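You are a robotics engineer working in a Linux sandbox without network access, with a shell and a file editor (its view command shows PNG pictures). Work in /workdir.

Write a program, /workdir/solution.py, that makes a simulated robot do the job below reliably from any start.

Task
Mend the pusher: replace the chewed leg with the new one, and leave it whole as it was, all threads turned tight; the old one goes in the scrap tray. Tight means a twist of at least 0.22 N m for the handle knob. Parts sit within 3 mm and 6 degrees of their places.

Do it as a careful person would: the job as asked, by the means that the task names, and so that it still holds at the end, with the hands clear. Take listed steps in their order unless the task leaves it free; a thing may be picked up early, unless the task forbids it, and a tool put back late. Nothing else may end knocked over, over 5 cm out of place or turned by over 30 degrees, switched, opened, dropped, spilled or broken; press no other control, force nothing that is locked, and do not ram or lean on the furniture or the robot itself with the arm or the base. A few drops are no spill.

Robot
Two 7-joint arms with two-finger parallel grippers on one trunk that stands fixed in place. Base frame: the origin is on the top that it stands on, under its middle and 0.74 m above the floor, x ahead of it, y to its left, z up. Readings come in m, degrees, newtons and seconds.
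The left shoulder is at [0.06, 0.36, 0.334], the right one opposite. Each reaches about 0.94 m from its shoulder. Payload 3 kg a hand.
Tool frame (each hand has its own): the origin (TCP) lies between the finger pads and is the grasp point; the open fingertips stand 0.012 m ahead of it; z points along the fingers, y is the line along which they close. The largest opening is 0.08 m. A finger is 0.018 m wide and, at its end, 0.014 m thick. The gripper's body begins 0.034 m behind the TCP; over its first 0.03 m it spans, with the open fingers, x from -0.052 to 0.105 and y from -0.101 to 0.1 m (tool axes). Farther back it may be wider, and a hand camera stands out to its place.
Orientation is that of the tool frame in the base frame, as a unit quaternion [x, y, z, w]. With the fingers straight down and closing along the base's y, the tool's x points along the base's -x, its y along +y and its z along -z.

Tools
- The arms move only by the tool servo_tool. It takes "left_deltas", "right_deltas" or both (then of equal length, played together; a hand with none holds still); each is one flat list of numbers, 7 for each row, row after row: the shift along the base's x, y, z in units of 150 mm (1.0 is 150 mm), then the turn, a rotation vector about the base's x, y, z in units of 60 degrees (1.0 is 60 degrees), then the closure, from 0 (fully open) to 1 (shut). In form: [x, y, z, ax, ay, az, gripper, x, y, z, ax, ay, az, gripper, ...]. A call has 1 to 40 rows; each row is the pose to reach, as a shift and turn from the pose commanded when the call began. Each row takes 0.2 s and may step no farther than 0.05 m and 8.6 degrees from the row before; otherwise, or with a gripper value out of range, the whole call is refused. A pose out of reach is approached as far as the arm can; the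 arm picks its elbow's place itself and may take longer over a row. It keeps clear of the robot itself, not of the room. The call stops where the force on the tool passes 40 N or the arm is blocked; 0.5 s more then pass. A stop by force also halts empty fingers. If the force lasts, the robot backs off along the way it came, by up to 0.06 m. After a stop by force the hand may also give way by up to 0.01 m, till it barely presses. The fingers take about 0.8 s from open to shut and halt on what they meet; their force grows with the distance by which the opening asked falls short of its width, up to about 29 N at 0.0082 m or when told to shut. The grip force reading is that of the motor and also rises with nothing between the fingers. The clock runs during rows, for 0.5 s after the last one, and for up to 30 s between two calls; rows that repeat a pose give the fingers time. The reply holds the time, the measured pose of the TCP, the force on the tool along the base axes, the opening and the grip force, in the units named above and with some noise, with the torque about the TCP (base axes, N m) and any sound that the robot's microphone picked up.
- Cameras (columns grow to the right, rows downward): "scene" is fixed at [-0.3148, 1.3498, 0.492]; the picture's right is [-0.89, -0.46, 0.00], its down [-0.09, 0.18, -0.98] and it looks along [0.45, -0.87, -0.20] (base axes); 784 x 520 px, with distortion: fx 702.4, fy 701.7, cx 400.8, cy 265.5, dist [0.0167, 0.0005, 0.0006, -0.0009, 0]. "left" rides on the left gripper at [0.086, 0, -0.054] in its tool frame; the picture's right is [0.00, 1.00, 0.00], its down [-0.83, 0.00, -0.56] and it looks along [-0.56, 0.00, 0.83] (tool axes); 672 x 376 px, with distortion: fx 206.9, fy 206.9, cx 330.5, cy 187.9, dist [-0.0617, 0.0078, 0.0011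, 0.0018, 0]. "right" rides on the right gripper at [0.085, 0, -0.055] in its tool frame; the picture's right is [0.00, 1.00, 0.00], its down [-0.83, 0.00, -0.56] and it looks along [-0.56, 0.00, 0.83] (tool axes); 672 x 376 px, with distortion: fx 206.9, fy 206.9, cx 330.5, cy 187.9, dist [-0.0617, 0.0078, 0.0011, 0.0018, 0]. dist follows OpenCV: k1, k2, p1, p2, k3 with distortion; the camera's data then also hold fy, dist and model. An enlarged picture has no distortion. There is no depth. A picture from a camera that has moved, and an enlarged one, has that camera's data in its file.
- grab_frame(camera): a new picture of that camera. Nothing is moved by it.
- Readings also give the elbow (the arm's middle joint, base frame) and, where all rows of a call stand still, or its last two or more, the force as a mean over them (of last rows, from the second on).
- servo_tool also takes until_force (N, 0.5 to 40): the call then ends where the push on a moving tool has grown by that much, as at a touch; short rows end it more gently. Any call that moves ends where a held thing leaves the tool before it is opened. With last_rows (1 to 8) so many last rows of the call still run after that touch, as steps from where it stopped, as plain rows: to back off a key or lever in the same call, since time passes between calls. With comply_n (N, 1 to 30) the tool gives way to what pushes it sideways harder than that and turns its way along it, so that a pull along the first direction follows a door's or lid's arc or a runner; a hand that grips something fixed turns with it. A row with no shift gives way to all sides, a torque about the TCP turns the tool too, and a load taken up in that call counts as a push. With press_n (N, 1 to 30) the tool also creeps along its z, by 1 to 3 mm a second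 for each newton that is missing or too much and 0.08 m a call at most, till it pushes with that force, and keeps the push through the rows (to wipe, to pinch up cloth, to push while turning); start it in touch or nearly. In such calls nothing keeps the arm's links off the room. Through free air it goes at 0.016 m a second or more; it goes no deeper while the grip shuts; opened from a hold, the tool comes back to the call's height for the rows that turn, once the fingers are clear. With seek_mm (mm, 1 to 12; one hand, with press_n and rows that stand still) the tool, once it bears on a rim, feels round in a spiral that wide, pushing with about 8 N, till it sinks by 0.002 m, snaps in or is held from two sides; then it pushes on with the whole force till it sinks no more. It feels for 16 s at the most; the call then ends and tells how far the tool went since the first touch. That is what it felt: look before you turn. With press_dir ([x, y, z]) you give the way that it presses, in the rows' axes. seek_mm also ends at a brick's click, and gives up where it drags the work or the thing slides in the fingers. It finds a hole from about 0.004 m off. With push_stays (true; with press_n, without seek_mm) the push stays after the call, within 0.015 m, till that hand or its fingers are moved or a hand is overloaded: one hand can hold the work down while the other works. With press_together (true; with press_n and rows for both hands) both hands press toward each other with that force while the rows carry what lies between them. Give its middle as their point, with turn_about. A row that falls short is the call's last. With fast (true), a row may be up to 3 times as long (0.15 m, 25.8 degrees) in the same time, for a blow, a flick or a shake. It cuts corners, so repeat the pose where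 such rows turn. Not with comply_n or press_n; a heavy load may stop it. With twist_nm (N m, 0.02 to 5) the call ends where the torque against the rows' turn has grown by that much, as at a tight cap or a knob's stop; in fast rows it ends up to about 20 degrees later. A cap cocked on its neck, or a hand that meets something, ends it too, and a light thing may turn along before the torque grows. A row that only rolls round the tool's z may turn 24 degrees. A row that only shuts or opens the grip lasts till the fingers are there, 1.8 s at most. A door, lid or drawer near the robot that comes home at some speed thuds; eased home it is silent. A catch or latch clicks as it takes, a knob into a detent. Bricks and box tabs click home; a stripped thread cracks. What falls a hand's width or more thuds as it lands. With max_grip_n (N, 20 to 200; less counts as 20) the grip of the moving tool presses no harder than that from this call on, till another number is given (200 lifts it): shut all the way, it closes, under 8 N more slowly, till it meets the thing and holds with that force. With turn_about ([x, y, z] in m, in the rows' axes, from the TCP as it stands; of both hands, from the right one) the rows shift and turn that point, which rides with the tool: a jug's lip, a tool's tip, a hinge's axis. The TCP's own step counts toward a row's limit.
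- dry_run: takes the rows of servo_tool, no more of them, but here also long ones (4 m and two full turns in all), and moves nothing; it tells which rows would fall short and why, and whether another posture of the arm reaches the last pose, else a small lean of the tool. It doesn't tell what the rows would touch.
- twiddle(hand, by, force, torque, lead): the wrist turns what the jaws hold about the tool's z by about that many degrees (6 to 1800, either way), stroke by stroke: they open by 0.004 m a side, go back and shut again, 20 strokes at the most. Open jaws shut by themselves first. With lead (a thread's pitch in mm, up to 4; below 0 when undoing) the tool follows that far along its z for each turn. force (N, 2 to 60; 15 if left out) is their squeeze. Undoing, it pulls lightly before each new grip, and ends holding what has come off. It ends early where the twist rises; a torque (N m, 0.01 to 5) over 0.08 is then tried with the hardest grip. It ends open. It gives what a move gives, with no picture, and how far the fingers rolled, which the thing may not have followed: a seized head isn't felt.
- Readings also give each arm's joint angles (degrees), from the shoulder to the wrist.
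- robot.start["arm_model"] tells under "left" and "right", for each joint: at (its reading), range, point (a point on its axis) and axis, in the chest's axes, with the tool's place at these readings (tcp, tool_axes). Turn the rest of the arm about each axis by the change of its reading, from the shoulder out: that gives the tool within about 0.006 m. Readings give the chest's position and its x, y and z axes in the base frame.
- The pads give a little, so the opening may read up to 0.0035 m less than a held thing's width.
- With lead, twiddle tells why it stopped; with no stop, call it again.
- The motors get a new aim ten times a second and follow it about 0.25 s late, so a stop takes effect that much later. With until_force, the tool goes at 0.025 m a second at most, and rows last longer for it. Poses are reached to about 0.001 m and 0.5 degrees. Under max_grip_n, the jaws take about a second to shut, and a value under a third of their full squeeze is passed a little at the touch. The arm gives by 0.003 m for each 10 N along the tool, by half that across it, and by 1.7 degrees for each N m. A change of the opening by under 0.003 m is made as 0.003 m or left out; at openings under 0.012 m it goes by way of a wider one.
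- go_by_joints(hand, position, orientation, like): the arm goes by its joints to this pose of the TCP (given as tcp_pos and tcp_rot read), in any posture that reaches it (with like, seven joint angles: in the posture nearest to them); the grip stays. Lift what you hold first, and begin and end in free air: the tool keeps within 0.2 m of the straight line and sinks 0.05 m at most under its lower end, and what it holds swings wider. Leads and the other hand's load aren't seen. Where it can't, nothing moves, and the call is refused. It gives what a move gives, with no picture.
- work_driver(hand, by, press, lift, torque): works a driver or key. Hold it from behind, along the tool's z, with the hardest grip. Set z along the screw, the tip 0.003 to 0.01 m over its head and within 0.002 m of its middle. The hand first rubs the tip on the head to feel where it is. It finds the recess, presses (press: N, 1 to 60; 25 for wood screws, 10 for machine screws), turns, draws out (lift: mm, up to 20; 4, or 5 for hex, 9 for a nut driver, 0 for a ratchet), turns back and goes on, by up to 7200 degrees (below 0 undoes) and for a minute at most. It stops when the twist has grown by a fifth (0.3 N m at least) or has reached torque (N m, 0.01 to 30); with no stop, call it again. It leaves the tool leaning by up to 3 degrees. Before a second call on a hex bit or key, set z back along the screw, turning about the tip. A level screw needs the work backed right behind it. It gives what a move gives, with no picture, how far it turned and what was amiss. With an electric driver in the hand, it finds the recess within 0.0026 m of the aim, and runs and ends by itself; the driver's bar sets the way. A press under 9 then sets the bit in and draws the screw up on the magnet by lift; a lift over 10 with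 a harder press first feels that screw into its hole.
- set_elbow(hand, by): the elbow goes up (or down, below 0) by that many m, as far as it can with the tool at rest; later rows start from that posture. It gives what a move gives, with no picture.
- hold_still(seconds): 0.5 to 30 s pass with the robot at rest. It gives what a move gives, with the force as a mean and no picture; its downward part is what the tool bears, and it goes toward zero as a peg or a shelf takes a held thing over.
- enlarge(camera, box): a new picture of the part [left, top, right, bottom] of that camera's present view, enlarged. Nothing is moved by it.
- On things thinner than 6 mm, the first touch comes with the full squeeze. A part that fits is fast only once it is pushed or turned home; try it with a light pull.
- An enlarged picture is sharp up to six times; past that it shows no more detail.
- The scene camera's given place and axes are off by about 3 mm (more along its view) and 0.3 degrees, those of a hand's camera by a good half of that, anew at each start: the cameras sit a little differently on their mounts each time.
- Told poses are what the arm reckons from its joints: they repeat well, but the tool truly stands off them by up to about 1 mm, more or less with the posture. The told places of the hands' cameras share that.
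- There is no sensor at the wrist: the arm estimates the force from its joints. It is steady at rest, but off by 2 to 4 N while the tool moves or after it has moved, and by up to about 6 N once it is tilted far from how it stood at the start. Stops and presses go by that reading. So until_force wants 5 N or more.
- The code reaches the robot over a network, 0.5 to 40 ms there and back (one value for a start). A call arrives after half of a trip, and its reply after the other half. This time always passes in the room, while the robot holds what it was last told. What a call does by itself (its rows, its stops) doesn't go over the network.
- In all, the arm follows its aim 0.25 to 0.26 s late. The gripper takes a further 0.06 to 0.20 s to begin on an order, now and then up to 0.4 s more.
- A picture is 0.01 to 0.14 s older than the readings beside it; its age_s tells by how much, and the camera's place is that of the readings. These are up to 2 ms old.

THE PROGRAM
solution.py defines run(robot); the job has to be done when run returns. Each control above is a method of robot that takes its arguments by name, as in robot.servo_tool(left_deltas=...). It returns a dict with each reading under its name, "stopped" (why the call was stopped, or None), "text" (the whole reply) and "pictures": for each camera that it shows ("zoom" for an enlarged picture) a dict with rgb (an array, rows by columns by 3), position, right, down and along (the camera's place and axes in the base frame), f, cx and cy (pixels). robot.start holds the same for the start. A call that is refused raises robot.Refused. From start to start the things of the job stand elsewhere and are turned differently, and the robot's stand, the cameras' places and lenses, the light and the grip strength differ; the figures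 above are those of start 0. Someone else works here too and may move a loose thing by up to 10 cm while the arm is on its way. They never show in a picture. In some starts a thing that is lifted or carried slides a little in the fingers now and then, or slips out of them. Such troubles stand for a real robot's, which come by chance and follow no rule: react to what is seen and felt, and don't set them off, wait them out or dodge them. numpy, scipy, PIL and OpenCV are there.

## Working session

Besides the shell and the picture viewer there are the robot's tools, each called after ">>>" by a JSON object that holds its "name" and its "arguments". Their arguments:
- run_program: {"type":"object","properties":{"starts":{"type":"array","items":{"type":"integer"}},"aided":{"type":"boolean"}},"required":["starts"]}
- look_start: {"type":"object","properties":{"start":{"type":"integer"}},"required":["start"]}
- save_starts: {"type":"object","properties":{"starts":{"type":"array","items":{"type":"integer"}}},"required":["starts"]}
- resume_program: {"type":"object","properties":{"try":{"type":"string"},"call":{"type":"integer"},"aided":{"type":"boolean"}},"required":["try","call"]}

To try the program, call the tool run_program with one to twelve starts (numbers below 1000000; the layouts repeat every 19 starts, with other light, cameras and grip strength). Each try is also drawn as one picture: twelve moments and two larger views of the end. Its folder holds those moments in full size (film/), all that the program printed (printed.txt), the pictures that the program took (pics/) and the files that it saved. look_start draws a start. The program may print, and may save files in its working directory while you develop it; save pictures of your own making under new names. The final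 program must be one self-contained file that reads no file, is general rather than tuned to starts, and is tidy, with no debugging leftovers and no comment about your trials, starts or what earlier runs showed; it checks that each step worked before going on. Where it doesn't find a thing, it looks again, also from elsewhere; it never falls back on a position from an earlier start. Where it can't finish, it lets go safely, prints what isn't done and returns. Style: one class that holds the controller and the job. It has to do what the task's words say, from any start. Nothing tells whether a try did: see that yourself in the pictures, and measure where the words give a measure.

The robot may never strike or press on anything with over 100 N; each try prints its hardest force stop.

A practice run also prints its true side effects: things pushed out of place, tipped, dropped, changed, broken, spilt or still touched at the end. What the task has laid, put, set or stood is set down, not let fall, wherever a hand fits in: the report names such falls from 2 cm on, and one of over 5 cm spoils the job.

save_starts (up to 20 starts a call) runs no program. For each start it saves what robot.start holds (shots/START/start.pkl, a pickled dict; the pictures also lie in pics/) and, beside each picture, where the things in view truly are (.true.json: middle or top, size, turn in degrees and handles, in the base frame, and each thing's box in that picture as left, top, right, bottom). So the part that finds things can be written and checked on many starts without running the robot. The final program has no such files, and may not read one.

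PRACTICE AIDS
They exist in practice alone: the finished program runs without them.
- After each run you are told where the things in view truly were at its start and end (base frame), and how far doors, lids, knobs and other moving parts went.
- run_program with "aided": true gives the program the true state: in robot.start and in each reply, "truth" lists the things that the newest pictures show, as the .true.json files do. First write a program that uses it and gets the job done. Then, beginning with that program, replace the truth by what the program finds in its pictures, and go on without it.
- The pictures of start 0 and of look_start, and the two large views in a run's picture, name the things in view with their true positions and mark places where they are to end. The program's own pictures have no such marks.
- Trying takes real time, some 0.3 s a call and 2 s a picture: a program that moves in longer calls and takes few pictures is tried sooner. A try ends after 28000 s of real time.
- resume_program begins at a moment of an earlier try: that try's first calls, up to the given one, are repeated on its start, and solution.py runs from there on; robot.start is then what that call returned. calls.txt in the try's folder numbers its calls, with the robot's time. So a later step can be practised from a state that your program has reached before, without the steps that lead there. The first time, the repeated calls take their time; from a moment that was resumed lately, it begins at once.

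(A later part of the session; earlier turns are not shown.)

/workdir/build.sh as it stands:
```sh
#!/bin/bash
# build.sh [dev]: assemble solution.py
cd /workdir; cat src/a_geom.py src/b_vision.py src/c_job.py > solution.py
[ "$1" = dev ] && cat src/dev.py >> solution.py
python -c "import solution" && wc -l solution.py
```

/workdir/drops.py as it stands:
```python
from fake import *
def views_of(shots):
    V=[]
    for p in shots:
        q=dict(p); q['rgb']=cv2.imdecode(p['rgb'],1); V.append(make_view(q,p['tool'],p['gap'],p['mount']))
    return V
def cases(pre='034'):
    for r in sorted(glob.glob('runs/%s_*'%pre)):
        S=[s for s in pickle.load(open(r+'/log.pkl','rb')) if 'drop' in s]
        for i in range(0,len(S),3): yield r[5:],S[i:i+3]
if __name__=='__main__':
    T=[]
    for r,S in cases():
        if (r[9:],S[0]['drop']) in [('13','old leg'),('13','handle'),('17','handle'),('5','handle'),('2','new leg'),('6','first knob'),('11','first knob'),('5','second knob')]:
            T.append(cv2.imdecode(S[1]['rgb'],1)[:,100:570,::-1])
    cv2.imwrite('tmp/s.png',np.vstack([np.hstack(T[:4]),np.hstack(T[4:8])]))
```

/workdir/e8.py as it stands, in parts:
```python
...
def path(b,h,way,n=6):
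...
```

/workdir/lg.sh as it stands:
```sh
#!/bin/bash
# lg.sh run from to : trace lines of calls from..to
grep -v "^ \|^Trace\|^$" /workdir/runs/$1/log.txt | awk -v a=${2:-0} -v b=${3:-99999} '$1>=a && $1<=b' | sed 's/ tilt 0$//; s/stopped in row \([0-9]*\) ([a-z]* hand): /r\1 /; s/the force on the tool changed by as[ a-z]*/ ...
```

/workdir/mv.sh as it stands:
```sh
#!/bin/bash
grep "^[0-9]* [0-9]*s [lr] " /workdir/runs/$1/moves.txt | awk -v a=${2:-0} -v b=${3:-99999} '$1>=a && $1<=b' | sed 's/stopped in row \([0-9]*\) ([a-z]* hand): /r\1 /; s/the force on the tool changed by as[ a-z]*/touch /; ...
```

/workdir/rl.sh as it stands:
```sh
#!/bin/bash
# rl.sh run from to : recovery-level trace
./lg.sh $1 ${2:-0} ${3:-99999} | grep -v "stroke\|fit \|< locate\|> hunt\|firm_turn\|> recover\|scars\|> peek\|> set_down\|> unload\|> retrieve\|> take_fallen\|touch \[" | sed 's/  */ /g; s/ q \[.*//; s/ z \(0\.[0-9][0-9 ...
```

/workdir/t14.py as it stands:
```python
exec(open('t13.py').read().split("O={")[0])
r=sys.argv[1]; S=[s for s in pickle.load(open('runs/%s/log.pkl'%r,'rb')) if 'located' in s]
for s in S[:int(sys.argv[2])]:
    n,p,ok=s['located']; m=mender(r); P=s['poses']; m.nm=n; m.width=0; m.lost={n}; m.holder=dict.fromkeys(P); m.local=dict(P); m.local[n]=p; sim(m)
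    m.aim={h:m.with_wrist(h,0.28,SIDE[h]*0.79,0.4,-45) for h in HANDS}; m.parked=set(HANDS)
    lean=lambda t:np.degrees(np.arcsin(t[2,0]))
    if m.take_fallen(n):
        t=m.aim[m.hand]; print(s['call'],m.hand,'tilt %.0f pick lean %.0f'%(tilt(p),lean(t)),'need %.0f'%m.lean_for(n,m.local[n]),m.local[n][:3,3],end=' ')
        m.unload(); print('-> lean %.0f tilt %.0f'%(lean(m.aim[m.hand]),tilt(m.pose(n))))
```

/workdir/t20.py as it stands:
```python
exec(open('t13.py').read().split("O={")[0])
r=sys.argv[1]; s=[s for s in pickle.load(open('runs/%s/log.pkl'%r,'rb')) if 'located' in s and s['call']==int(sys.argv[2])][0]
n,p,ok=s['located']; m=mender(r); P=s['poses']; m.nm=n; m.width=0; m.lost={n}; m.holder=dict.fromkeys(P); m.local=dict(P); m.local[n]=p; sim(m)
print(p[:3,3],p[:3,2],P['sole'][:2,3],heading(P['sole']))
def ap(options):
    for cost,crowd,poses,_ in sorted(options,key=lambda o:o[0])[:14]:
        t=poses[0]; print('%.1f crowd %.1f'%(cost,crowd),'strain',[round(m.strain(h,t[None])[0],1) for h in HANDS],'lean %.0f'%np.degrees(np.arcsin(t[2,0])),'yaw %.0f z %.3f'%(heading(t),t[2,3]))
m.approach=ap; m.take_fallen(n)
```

```bash
cd /workdir; ./build.sh dev; timeout 500 python t14.py 036_start16 9 2>&1 | tail -12; W=200 ./mv.sh 036_start16 262 300; cat t13.py | head -40
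```

```text
1804 solution.py
261 right tilt 62 pick lean 0 need 43 [-0.008 -0.015  0.009] -> lean 43 tilt 50
287 left tilt 87 pick lean 15 need 102 [-0.019  0.    -0.004] -> lean 45 tilt 57
310 left tilt 94 pick lean 15 need 109 [-0.018  0.    -0.006] -> lean 45 tilt 64
333 right tilt 88 pick lean 0 need 88 [-0.019  0.     0.001] -> lean 45 tilt 43
356 left tilt 91 pick lean 15 need 106 [-0.018  0.    -0.005] -> lean 45 tilt 61
378 right tilt 178 pick lean -30 need 151 [-0.004 -0.001 -0.007] -> lean 45 tilt 106
403 right tilt 179 pick lean 45 need -135 [ 0.007 -0.    -0.007] -> lean -30 tilt 105
426 right tilt 179 pick lean 45 need -136 [ 0.006 -0.    -0.007] -> lean -30 tilt 106
445 right tilt 178 pick lean 45 need -133 [ 0.006 -0.    -0.005] -> lean -30 tilt 103
264 423s r n2 14.1s to [0.2879 0.024 0.2 ] -179.3 err [-0. 0.2 -0.5] [-0. 0.1 -0.2] gap 0.0422 F [1.0, 2.4, 2.2] Tz -0.02 q [ 71 -5 -12 146 -2 39 59] {} 
265 425s r n4 1.5s to [0.2879 0.024 0.0689] -179.3 err [-0.8 -0.2 -0. ] [-0. 0.1 -0.2] gap 0.0473 F [0.7, 0.4, 0.4] Tz 0.05 q [ 74 16 -12 147 11 18 50] {} 
266 428s r n11 2.7s to [0.2879 0.024 0.0189] -179.3 err [0.1 0.2 0.5] [-0. 0.1 -0.2] gap 0.0473 F [1.2, 1.6, 2.1] Tz 0.1 q [ 69 25 -7 144 16 12 47] {'until_force': 9} 
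267 429s r n1 1.5s to [0.2879 0.024 0.0188] -179.3 err [-0. 0.1 0.2] [-0. 0.1 -0.2] gap 0.0342 F [1.0, 2.0, 2.0] Tz 0.08 q [ 69 25 -7 144 16 12 47] {} 
268 430s r n5 1.5s to [0.2879 0.024 0.0539] -179.3 err [ 0. -0.2 -0.6] [0. 0. 0.2] gap 0.0342 F [1.5, 0.7, 1.5] Tz -0.23 q [ 72 18 -11 146 12 16 50] {} 
271 436s r n19 5.2s to [ 0.2601 -0.0455 0.0601] 179.4 err [-0. 0.1 -0.2] [-0.4 -0.2 0.1] gap 0.0342 F [2.7, 1.4, 3.3] Tz 0.17 q [ 50 21 -4 139 37 59 16] {} 
272 438s r n9 2.4s to [ 0.2601 -0.0455 0.0261] 179.4 err [ 0.1 -0.4 -0. ] [-0.3 -0.3 0.1] gap 0.0342 F [1.9, 2.7, 3.9] Tz 0.37 q [ 49 26 -3 137 39 56 13] {'until_force': 7} 
273 440s r n6 1.8s to [ 0.2601 -0.0455 0.0151] 179.4 err [ 2.7 0.1 -3. ] [ 0.2 0.2 -0.1] gap 0.0336 F [2.9, 2.0, 3.1] Tz 0.29 q [ 49 28 -3 136 39 56 13] {'until_force': 7} r6 touch ; the commanded pos
274 441s r n1 0.9s to [ 0.2602 -0.0454 0.0191] 179.6 err [-0.1 0. 0.1] [-0. 0. 0.] gap 0.0477 F [2.9, 2.0, 3.3] Tz 0.28 q [ 49 28 -3 136 39 56 13] {} 
275 442s r n2 1.0s to [ 0.2602 -0.0454 0.0891] 179.6 err [ 0.1 -0.1 -0.1] [-0. -0.3 -0. ] gap 0.0477 F [2.9, 1.9, 2.8] Tz 0.18 q [ 49 16 -4 139 35 62 19] {} 
276 443s r n3 1.1s to [ 0.2602 -0.0454 0.2 ] 179.6 err [ 0.5 -0.1 -0.5] [-0.1 -0.3 0.1] gap 0.0796 F [2.3, 2.8, 4.0] Tz 0.24 q [ 48 1 -4 140 30 75 27] {} 
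278 451s r n37 8.3s to [ 0.28 -0.79 0.4 ] 162.1 err [ 0.5 0.4 -0.2] [-0.1 -0.1 0.2] gap 0.0796 F [1.3, 1.1, 1.5] Tz -0.04 q [ 2 -27 -56 123 -23 75 -26] {} 
280 458s l n32 7.1s to [ 0.26 -0.06 0.21] -49.5 err [ 0.3 -0.1 -0.3] [-0.1 0.3 0.5] gap 0.08 F [-0.4, -1.5, 1.4] Tz 0.05 q [ 51 -3 14 143 1 40 -166] {} 
283 462s l n16 4.1s to [ 0.26 -0.06 0.21] 70.5 err [-0.1 0.5 0. ] [-0.1 0.2 0.1] gap 0.08 F [1.1, -1.2, 1.2] Tz -0.01 q [ 50 -3 15 142 1 41 -46] {} 
286 466s l n15 3.8s to [ 0.26 -0.06 0.21] -174.5 err [-0.6 0.2 -0.3] [ 0.1 0.2 -0. ] gap 0.08 F [2.3, -0.6, -0.2] Tz 0.1 q [ 48 -4 16 142 2 41 68] {} 
290 484s l n19 17.8s to [ 0.2689 -0.0304 0.2 ] 83.4 err [0.2 0.2 0.5] [-0.1 0.1 0.2] gap 0.08 F [-0.1, -1.8, -0.3] Tz -0.02 q [ 47 0 18 138 -10 55 -26] {} 
291 485s l n4 1.4s to [ 0.2689 -0.0304 0.0659] 83.4 err [-0.5 -0.3 0.4] [-0.1 0.1 0.2] gap 0.047 F [0.4, -0.8, 0.9] Tz 0.08 q [ 48 19 15 138 -22 38 -15] {} 
292 488s l n10 2.5s to [ 0.2689 -0.0304 0.0159] 83.4 err [-0.3 -0. -0.5] [-0.1 0.1 0.2] gap 0.047 F [1.3, -0.8, 1.5] Tz 0.16 q [ 49 27 12 136 -27 33 -11] {'until_force': 9} 
293 489s l n1 1.0s to [ 0.2689 -0.0305 0.016 ] 83.4 err [-0.2 -0. 0.1] [-0. -0.1 0.1] gap 0.0332 F [1.0, 0.0, 1.3] Tz 0.14 q [ 49 27 12 136 -27 33 -11] {} 
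294 490s l n5 1.5s to [ 0.2689 -0.0304 0.0509] 83.4 err [ 0. -0.2 0.3] [-0.1 0.1 0.2] gap 0.0332 F [-0.3, -1.4, 0.4] Tz 0.02 q [ 48 22 14 138 -24 36 -14] {} 
297 495s l n17 4.8s to [ 0.2736 -0.0318 0.0589] 31.1 err [-0.3 0.4 -0.1] [-0.2 -0.1 -0.2] gap 0.0332 F [0.7, -0.6, -0.7] Tz 0.16 q [ 63 25 11 134 -62 57 -24] {} 
298 498s l n9 2.4s to [ 0.2736 -0.0318 0.0249] 31.1 err [ 0.2 0. -0.1] [-0.2 -0.1 -0.2] gap 0.0332 F [0.4, -1.7, 0.9] Tz 0.24 q [ 64 30 10 132 -65 56 -20] {'until_force': 7} 
299 499s l n6 1.6s to [ 0.2736 -0.0318 0.0139] 31.1 err [ 3.8 -0.1 -3.3] [-0.2 -0.1 -0.2] gap 0.0332 F [1.3, -0.8, 2.4] Tz 0.22 q [ 64 31 10 131 -65 56 -19] {'until_force': 7} r6 touch ; the commanded
300 500s l n1 1.0s to [ 0.2738 -0.0315 0.0189] 31.5 err [0. 0. 0.] [0.4 0. 0.3] gap 0.0462 F [0.8, -1.5, 2.2] Tz 0.23 q [ 64 31 10 131 -65 56 -20] {} 
# offline smoke test of the retrieval planners with a yes-man robot
from drops import *
class Yes:
    Refused=KeyError
    def __init__(s,m): s.m=m
    def dry_run(s,**k): return {'text':''}
def sim(m):
    def servo(poses,openings=None,**o):
        h=m.hand; m.parked.discard(h); a=[m.aim[h]]+poses
        st=max(np.degrees(np.linalg.norm(offset(p,q)[3:])) for p,q in zip(a,a[1:])); sh=max(np.linalg.norm(offset(p,q)[:3]) for p,q in zip(a,a[1:]))
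        assert st<8.6 and sh<0.05,(st,sh)
        m.deltas(poses,[0]*len(poses))
        m.aim[h]=poses[-1]; m.state=dict(m.state); m.state[h+'_tcp_pos']=poses[-1][:3,3]; m.state[h+'_tcp_rot']=Rotation.from_matrix(poses[-1][:3,:3]).as_quat()
        m.state[h+'_joint angles']=[0]*7; m.state[h+'_finger_gap']=GRIPS[m.nm].width
        if openings: m.opening[h]=openings[-1]
        return False
    m.servo=servo; m.robot=Yes(m)
O={(r,n):p for r,n,p in pickle.load(open('tmp/t7.pkl','rb'))}
for r,S in cases():
    n=S[0]['drop']
    if (r,n) not in O: continue
    m=mender(r); P=S[0]['poses']; m.nm=n; m.width=0; m.lost={n}; m.holder=dict.fromkeys(P); m.local=dict(P); m.local[n]=O[r,n]; sim(m); t0=time.time(); out=''
    for o in P:
        if o not in ('sole','good leg','tray',n): m.local[o]=frame(0.7,0.7)
    if m.settled(n,0.1): print(r,n,'settled',m.holder[n]); continue
    t=tilt(m.pose(n))
    if m.take_fallen(n):
        along,camera=np.linalg.inv(m.taken)[0,[3,0]]; out='took %.3f %.0f'%(along,camera)
        if n not in KNOBS and toppled(roll_of(-m.taken[2])) and along*camera>0.08: m.hand_over(n); out+=' handed'
        m.unload(); out+=' -> tilt %.0f z %.0f'%(tilt(m.pose(n)),m.pose(n)[2,3]*1000)
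    else: m.drag(n); out='drag'
    print(r,n,'tilt %.0f'%t,out,'%.1fs'%(time.time()-t0))
```

```bash
cd /workdir; for c in 261 310 333 356; do timeout 200 python t20.py 036_start16 $c 2>&1 | tail -15; done; cat fake.py | head -50
```

```text
[0.296 0.01  0.01 ] [-0.451  0.759  0.469] [0.359 0.12 ] -92.02153946323683
0.3 crowd 18.6 strain [np.float64(6.4), np.float64(30.1)] lean -15 yaw 121 z 0.019
0.3 crowd 19.5 strain [np.float64(23.7), np.float64(30.1)] lean -30 yaw 121 z 0.020
0.4 crowd 18.6 strain [np.float64(24.2), np.float64(0.1)] lean 30 yaw -59 z 0.019
0.5 crowd 18.6 strain [np.float64(50.6), np.float64(0.8)] lean 45 yaw -59 z 0.019
1.0 crowd 19.7 strain [np.float64(0.3), np.float64(30.0)] lean 0 yaw 121 z 0.019
1.2 crowd 18.6 strain [np.float64(7.0), np.float64(0.1)] lean 15 yaw -59 z 0.019
4.9 crowd 19.7 strain [np.float64(0.8), np.float64(0.0)] lean 0 yaw -59 z 0.019
5.1 crowd 19.8 strain [np.float64(0.0), np.float64(31.0)] lean 15 yaw 121 z 0.020
6.0 crowd 19.8 strain [np.float64(0.6), np.float64(1.0)] lean -15 yaw -59 z 0.020
6.1 crowd 20.5 strain [np.float64(0.1), np.float64(32.0)] lean 30 yaw 121 z 0.019
6.8 crowd 13.6 strain [np.float64(5.1), np.float64(0.7)] lean -15 yaw 151 z 0.019
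6.8 crowd 19.8 strain [np.float64(4.6), np.float64(30.1)] lean -15 yaw 91 z 0.020
6.9 crowd 13.5 strain [np.float64(17.7), np.float64(0.8)] lean -30 yaw 151 z 0.019
6.9 crowd 13.4 strain [np.float64(17.7), np.float64(0.1)] lean 30 yaw -29 z 0.019
[ 0.267 -0.035  0.017] [ 0.861  0.505 -0.07 ] [0.361 0.12 ] -91.8690914725572
1.4 crowd 15.0 strain [np.float64(0.0), np.float64(0.1)] lean -30 yaw 30 z 0.020
1.6 crowd 13.2 strain [np.float64(0.8), np.float64(0.1)] lean 45 yaw -150 z 0.017
5.2 crowd 14.5 strain [np.float64(0.0), np.float64(0.0)] lean -15 yaw 30 z 0.016
5.3 crowd 13.1 strain [np.float64(0.8), np.float64(0.1)] lean 30 yaw -150 z 0.017
5.9 crowd 13.9 strain [np.float64(0.0), np.float64(0.4)] lean 0 yaw 30 z 0.016
6.1 crowd 2.0 strain [np.float64(0.8), np.float64(0.0)] lean 15 yaw -150 z 0.016
6.8 crowd 1.9 strain [np.float64(0.8), np.float64(0.4)] lean 0 yaw -150 z 0.016
7.0 crowd 0.3 strain [np.float64(0.0), np.float64(5.3)] lean 15 yaw 30 z 0.016
7.9 crowd 0.0 strain [np.float64(0.8), np.float64(5.3)] lean -15 yaw -150 z 0.016
8.0 crowd 0.0 strain [np.float64(0.2), np.float64(18.1)] lean 30 yaw 30 z 0.017
8.9 crowd 12.4 strain [np.float64(0.9), np.float64(18.1)] lean -30 yaw -150 z 0.017
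9.0 crowd 13.5 strain [np.float64(0.1), np.float64(0.1)] lean -30 yaw 0 z 0.017
9.0 crowd 14.6 strain [np.float64(2.4), np.float64(0.7)] lean -30 yaw 60 z 0.020
9.1 crowd 12.6 strain [np.float64(0.9), np.float64(29.0)] lean 45 yaw 30 z 0.017
[0.225 0.007 0.015] [0.511 0.859 0.04 ] [0.361 0.12 ] -91.8694829339209
1.1 crowd 13.2 strain [np.float64(4.6), np.float64(0.1)] lean -30 yaw 59 z 0.017
1.2 crowd 13.3 strain [np.float64(34.5), np.float64(0.2)] lean 45 yaw -121 z 0.017
4.8 crowd 12.5 strain [np.float64(3.0), np.float64(0.1)] lean -15 yaw 59 z 0.016
5.0 crowd 13.1 strain [np.float64(34.6), np.float64(0.1)] lean 30 yaw -121 z 0.017
5.6 crowd 1.9 strain [np.float64(0.8), np.float64(0.0)] lean 0 yaw 59 z 0.016
5.7 crowd 12.5 strain [np.float64(33.0), np.float64(0.1)] lean 15 yaw -121 z 0.016
6.5 crowd 1.9 strain [np.float64(30.8), np.float64(0.0)] lean 0 yaw -121 z 0.016
6.6 crowd 0.3 strain [np.float64(0.4), np.float64(5.8)] lean 15 yaw 59 z 0.016
7.5 crowd 0.3 strain [np.float64(30.4), np.float64(5.8)] lean -15 yaw -121 z 0.016
7.7 crowd 0.3 strain [np.float64(0.4), np.float64(23.2)] lean 30 yaw 59 z 0.017
8.5 crowd 15.2 strain [np.float64(18.6), np.float64(18.3)] lean -30 yaw 89 z 0.017
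8.5 crowd 13.2 strain [np.float64(0.6), np.float64(0.1)] lean -30 yaw 29 z 0.020
8.6 crowd 0.3 strain [np.float64(30.4), np.float64(23.2)] lean -30 yaw -121 z 0.017
8.7 crowd 13.9 strain [np.float64(80.4), np.float64(0.9)] lean 45 yaw -91 z 0.017
[ 0.267 -0.036  0.016] [ 0.848  0.53  -0.024] [0.361 0.119] -91.82594961974314
1.3 crowd 15.6 strain [np.float64(0.0), np.float64(0.1)] lean -30 yaw 32 z 0.020
1.4 crowd 13.2 strain [np.float64(0.9), np.float64(0.1)] lean 45 yaw -148 z 0.017
5.0 crowd 14.5 strain [np.float64(0.0), np.float64(0.0)] lean -15 yaw 32 z 0.016
5.2 crowd 13.1 strain [np.float64(0.9), np.float64(0.1)] lean 30 yaw -148 z 0.017
5.8 crowd 13.9 strain [np.float64(0.0), np.float64(0.4)] lean 0 yaw 32 z 0.016
5.9 crowd 2.0 strain [np.float64(0.9), np.float64(0.0)] lean 15 yaw -148 z 0.016
6.7 crowd 1.9 strain [np.float64(0.9), np.float64(0.4)] lean 0 yaw -148 z 0.016
6.8 crowd 0.3 strain [np.float64(0.0), np.float64(5.5)] lean 15 yaw 32 z 0.016
7.7 crowd 0.0 strain [np.float64(0.9), np.float64(5.5)] lean -15 yaw -148 z 0.016
7.9 crowd 0.0 strain [np.float64(0.1), np.float64(18.8)] lean 30 yaw 32 z 0.017
8.8 crowd 12.5 strain [np.float64(1.0), np.float64(18.8)] lean -30 yaw -148 z 0.017
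8.8 crowd 14.0 strain [np.float64(2.8), np.float64(0.8)] lean -30 yaw 62 z 0.020
8.8 crowd 13.5 strain [np.float64(0.1), np.float64(0.1)] lean -30 yaw 2 z 0.017
8.9 crowd 12.6 strain [np.float64(0.9), np.float64(31.4)] lean 45 yaw 32 z 0.017
# offline mender with a saved state
import os; os.environ['OMP_NUM_THREADS']='1'; os.environ['OPENBLAS_NUM_THREADS']='1'
import pickle,glob,time,sys
exec(open("/workdir/src/a_geom.py").read()+open("/workdir/src/b_vision.py").read()+open("/workdir/src/c_job.py").read().replace("        if merit(pose, support) <","        self.dbg=\" \".join(\"%.2f(%.2f)@%.0f\"%(merit(*f),f[1],tilt(f[0])) for f in sorted(fits,key=lambda f:-merit(*f))[:4]); self.fits=fits\n        if merit(pose, support) <"))
np.set_printoptions(precision=3,suppress=True,linewidth=200)
def mender(run):
    m=PusherMender(SimpleNamespace(start=pickle.load(open('shots/0/start.pkl','rb'))))
    m.__dict__.update(pickle.load(open(sorted(glob.glob('runs/%s/state_*.pkl'%run))[-1],'rb'))); return m
def draw(m,paths,load=None,grip=None,k=4):
    h=m.heights(m.group(load) if load else ()); im=cv2.applyColorMap(np.uint8(np.clip(h/0.13,0,1)*255),cv2.COLORMAP_BONE); im[(h==0)&m.bare]=(40,60,40)
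    im=cv2.resize(im,None,fx=k,fy=k,interpolation=cv2.INTER_NEAREST)
    P=lambda p:(int(((p[1]-MAP_Y[0])/CELL+.5)*k),int(((p[0]-MAP_X[0])/CELL+.5)*k))
    for poses in paths:
        for p in poses:
            cv2.circle(im,P(p[:3,3]),2,(0,255,255),-1)
            if load:
                q=p@np.linalg.inv(grip); c=int(np.clip(q[2,3]/0.1,0,1)*255)
                cv2.line(im,*[P(x) for x in carry(q,np.array([(-.11,0,0),(.11,0,0)]))],(255-c,80,c),1)
    return im[::-1,::-1][20*k:-10*k,50*k:-60*k]
```

```bash
cd /workdir; W=200 ./mv.sh 036_start16 383 394;  W=200 ./mv.sh 036_start16 406 417; W=200 ./mv.sh 036_start16 429 433; W=150 ./rl.sh 036_start16 470 520 | head -20
```

```text
383 690s r n29 7.1s to [0.2707 0.0671 0.2 ] 164.6 err [ 0.1 -0.1 0.3] [0.2 0.1 0.4] gap 0.0796 F [1.0, -0.5, 2.9] Tz -0.02 q [ 46 -1 21 142 -23 40 101] {} 
384 691s r n4 1.4s to [0.2707 0.0671 0.0659] 164.6 err [-0.3 0. 0.2] [0.4 0.1 0.4] gap 0.0466 F [-0.1, 1.2, 0.4] Tz -0.13 q [ 60 19 4 139 -42 24 118] {} 
385 694s r n11 2.7s to [0.2707 0.0671 0.0159] 164.6 err [0.3 0.2 0.1] [-0. -0.1 0.2] gap 0.0466 F [-0.3, 0.7, 2.3] Tz 0.05 q [ 74 28 -10 138 -40 16 119] {'until_force': 9} 
386 696s r n1 1.5s to [0.2706 0.0672 0.0159] 164.6 err [0.3 0.1 0.1] [-0. -0.1 0.1] gap 0.0332 F [-0.2, 0.8, 2.3] Tz 0.05 q [ 74 28 -10 138 -40 16 119] {} 
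387 697s r n5 1.5s to [0.2707 0.0671 0.0509] 164.6 err [ 0.3 -0.3 -0.3] [-0. -0.1 0.2] gap 0.0332 F [-0.2, -0.5, 1.0] Tz -0.17 q [ 81 22 -16 140 -30 18 111] {} 
390 706s r n36 8.8s to [ 0.2999 -0.0679 0.0625] -85.9 err [ 0.6 -0.3 -0.6] [-0.4 -0.1 0.3] gap 0.0332 F [2.4, 1.9, 4.8] Tz -0.16 q [ 39 26 21 132 -33 70 -8] {} 
391 708s r n9 2.3s to [ 0.2999 -0.0679 0.0285] -85.9 err [ 0.8 -0.1 -0.6] [ 0. -0.5 0.3] gap 0.0332 F [1.0, -2.4, 8.9] Tz 0.15 q [ 40 31 19 130 -36 66 -5] {'until_force': 7} 
392 709s r n6 0.9s to [ 0.2999 -0.0679 0.0175] -85.9 err [ 8.3 -0.2 -8. ] [ 0. -0.9 0.3] gap 0.0332 F [1.7, -0.3, 5.0] Tz 0.03 q [ 40 31 19 131 -36 66 -5] {'until_force': 7} r2 touch ; the commanded p
393 710s r n1 1.0s to [ 0.3001 -0.0681 0.029 ] -86.3 err [ 0.2 -0.3 -0.8] [ 0.1 0.4 -0.2] gap 0.0462 F [3.7, -0.5, 6.0] Tz -0.18 q [ 40 31 19 130 -36 66 -5] {} 
394 711s r n2 0.9s to [ 0.3002 -0.068 0.0992] -86.2 err [-0.4 0.4 1. ] [ 0.2 0.4 -0.5] gap 0.0462 F [1.6, 1.4, 3.0] Tz -0.1 q [ 38 20 22 133 -31 72 -11] {} 
406 743s r n13 16.4s to [ 0.3035 -0.0772 0.2 ] -98.5 err [-0. 0.8 0.7] [-0.1 0.2 -0.3] gap 0.08 F [1.5, 0.7, 0.8] Tz -0.08 q [ 35 -18 16 159 8 38 -38] {} 
407 744s r n4 1.4s to [ 0.3035 -0.0772 0.064 ] -98.5 err [-0. 0.2 -1.1] [-0.1 0.4 -0.2] gap 0.047 F [1.5, -0.5, 2.0] Tz 0.01 q [ 33 9 13 160 -12 12 -24] {} 
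408 747s r n11 2.7s to [ 0.3035 -0.0772 0.014 ] -98.5 err [-0.2 -0.2 0.4] [ 0. 0.3 -0.2] gap 0.047 F [0.7, 1.1, 2.1] Tz 0.11 q [ 42 21 3 156 -21 3 -17] {'until_force': 9} 
409 748s r n1 1.7s to [ 0.3035 -0.0772 0.0139] -98.4 err [-0.1 -0.2 0.3] [ 0. 0.1 -0.2] gap 0.0332 F [0.7, 1.1, 2.0] Tz 0.1 q [ 42 21 3 156 -21 3 -17] {} 
410 750s r n5 1.5s to [ 0.3035 -0.0772 0.049 ] -98.5 err [0.1 0.6 0. ] [ 0. 0.2 -0.3] gap 0.0332 F [0.5, 1.5, 1.1] Tz -0.03 q [ 35 13 10 159 -16 9 -21] {} 
413 757s r n30 7.4s to [0.2158 0.015 0.0579] 47.9 err [ 0.3 0.7 -0.3] [ 0. -0.1 0.4] gap 0.0332 F [2.8, 1.0, 2.2] Tz -0.01 q [ 3 43 58 132 -32 61 -140] {} 
414 760s r n9 2.3s to [0.2158 0.015 0.0239] 47.9 err [ 0.2 -0. 0.3] [ 0. -0.1 0.4] gap 0.0332 F [2.2, 1.4, 4.1] Tz 0.15 q [ 6 47 53 130 -36 58 -138] {'until_force': 7} 
415 761s r n6 1.5s to [0.2158 0.015 0.0129] 47.9 err [-3.2 -0.1 -6.3] [ 0. 0.1 -0.1] gap 0.0332 F [2.4, 0.3, 6.4] Tz 0.07 q [ 7 47 53 130 -36 58 -138] {'until_force': 7} r5 touch ; the commanded pose 
416 762s r n1 1.1s to [0.216 0.0153 0.02 ] 48.0 err [0. 0. 0.1] [-0. 0. -0.] gap 0.0462 F [2.1, 0.3, 5.2] Tz 0.07 q [ 7 47 53 130 -36 58 -138] {} 
417 763s r n2 1.0s to [0.216 0.0153 0.09 ] 48.0 err [-0.3 -0.2 0.4] [ 0. 0.2 -0. ] gap 0.0462 F [2.2, 0.3, 3.6] Tz -0.1 q [ -1 39 63 133 -29 63 -141] {} 
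429 793s r n20 17.9s to [0.2162 0.0133 0.2 ] -146.1 err [0.2 0. 0.3] [-0. 0.2 -0.2] gap 0.08 F [1.6, 1.9, 3.9] Tz 0.07 q [-70 -19 127 124 28 91 7] {} 
431 798s r n4 1.3s to [0.2162 0.0133 0.0668] -146.1 err [-0.6 -0. -0.1] [ 0.1 -0. -0.1] gap 0.047 F [3.8, 2.6, 4.6] Tz 0.13 q [ 54 28 6 125 16 70 14] {} 
432 800s r n10 2.2s to [0.2162 0.0133 0.0168] -146.1 err [ 11.4 0.8 -16.8] [-0.1 -0.8 -0.1] gap 0.047 F [1.3, 0.6, 3.5] Tz 0.05 q [ 54 32 6 124 16 66 14] {'until_force': 9} r8 the arm was blocked (han
433 802s r n5 1.5s to [0.2189 0.0161 0.2 ] -146.0 err [ 0.6 -0.9 -0. ] [-0. -0.1 0.1] gap 0.047 F [2.8, 0.5, 4.2] Tz -0.12 q [ 52 11 7 125 16 85 18] {} 
470 885s located second knob True at [162. -96. 12.] yaw -166 tilt 64 err -0.9 -2.7 0.2 -0.3 tilt 63
470 885s < settled second knob 0.0
477 910s < close_in second knob None gap 0.0336 37.9 z0.017
478 911s SETBACK the second knob slipped out of the fingers
490 931s located second knob True at [ 124. -113. 16.] yaw -25 tilt 88 err -1.6 1.6 -0.4 0.6 tilt 90
490 931s < settled second knob 0.0
499 964s < close_in second knob None gap 0.0334 37.9 z0.016
501 965s < choose second knob right cost 0.6 goal [ 0.26 -0.04] -86
505 976s < lower -0.0002 gap 0.0334 37.7 z0.020
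519 1004s located second knob True at [163. -92. 12.] yaw -52 tilt 3 err -2.4 0.2 -0.2 -0.2
519 1004s < settled second knob 1.0
519 1004s > take_off second knob l
519 1004s > take_off handle l
520 1004s < choose handle left cost 2.9 goal [0.56 0.22] -2
520 1004s > pick handle l
```

```bash
cd /workdir; python -c "
import cv2
im=cv2.imread('shots/0/pics/000_scene.png') if __import__('os').path.exists('shots/0/pics/000_scene.png') else cv2.imread('start0/pics/000_scene.png')
print(im.shape); cv2.imwrite('tmp/s.png',cv2.resize(im[60:460,100:600],None,fx=3,fy=3,interpolation=cv2.INTER_CUBIC))"; ls runs/036_start16 runs/036_start16/film
```

```text
(520, 784, 3)
runs/036_start16:
calls.txt
film
film.png
log.pkl
log.txt
moves.txt
pics
printed.txt
solution.py
state_2345.pkl

runs/036_start16/film:
00_0s.png
01_84s.png
02_176s.png
03_356s.png
04_706s.png
05_996s.png
06_1528s.png
07_2109s.png
08_2739s.png
09_3203s.png
10_3741s.png
11_4347s.png
```

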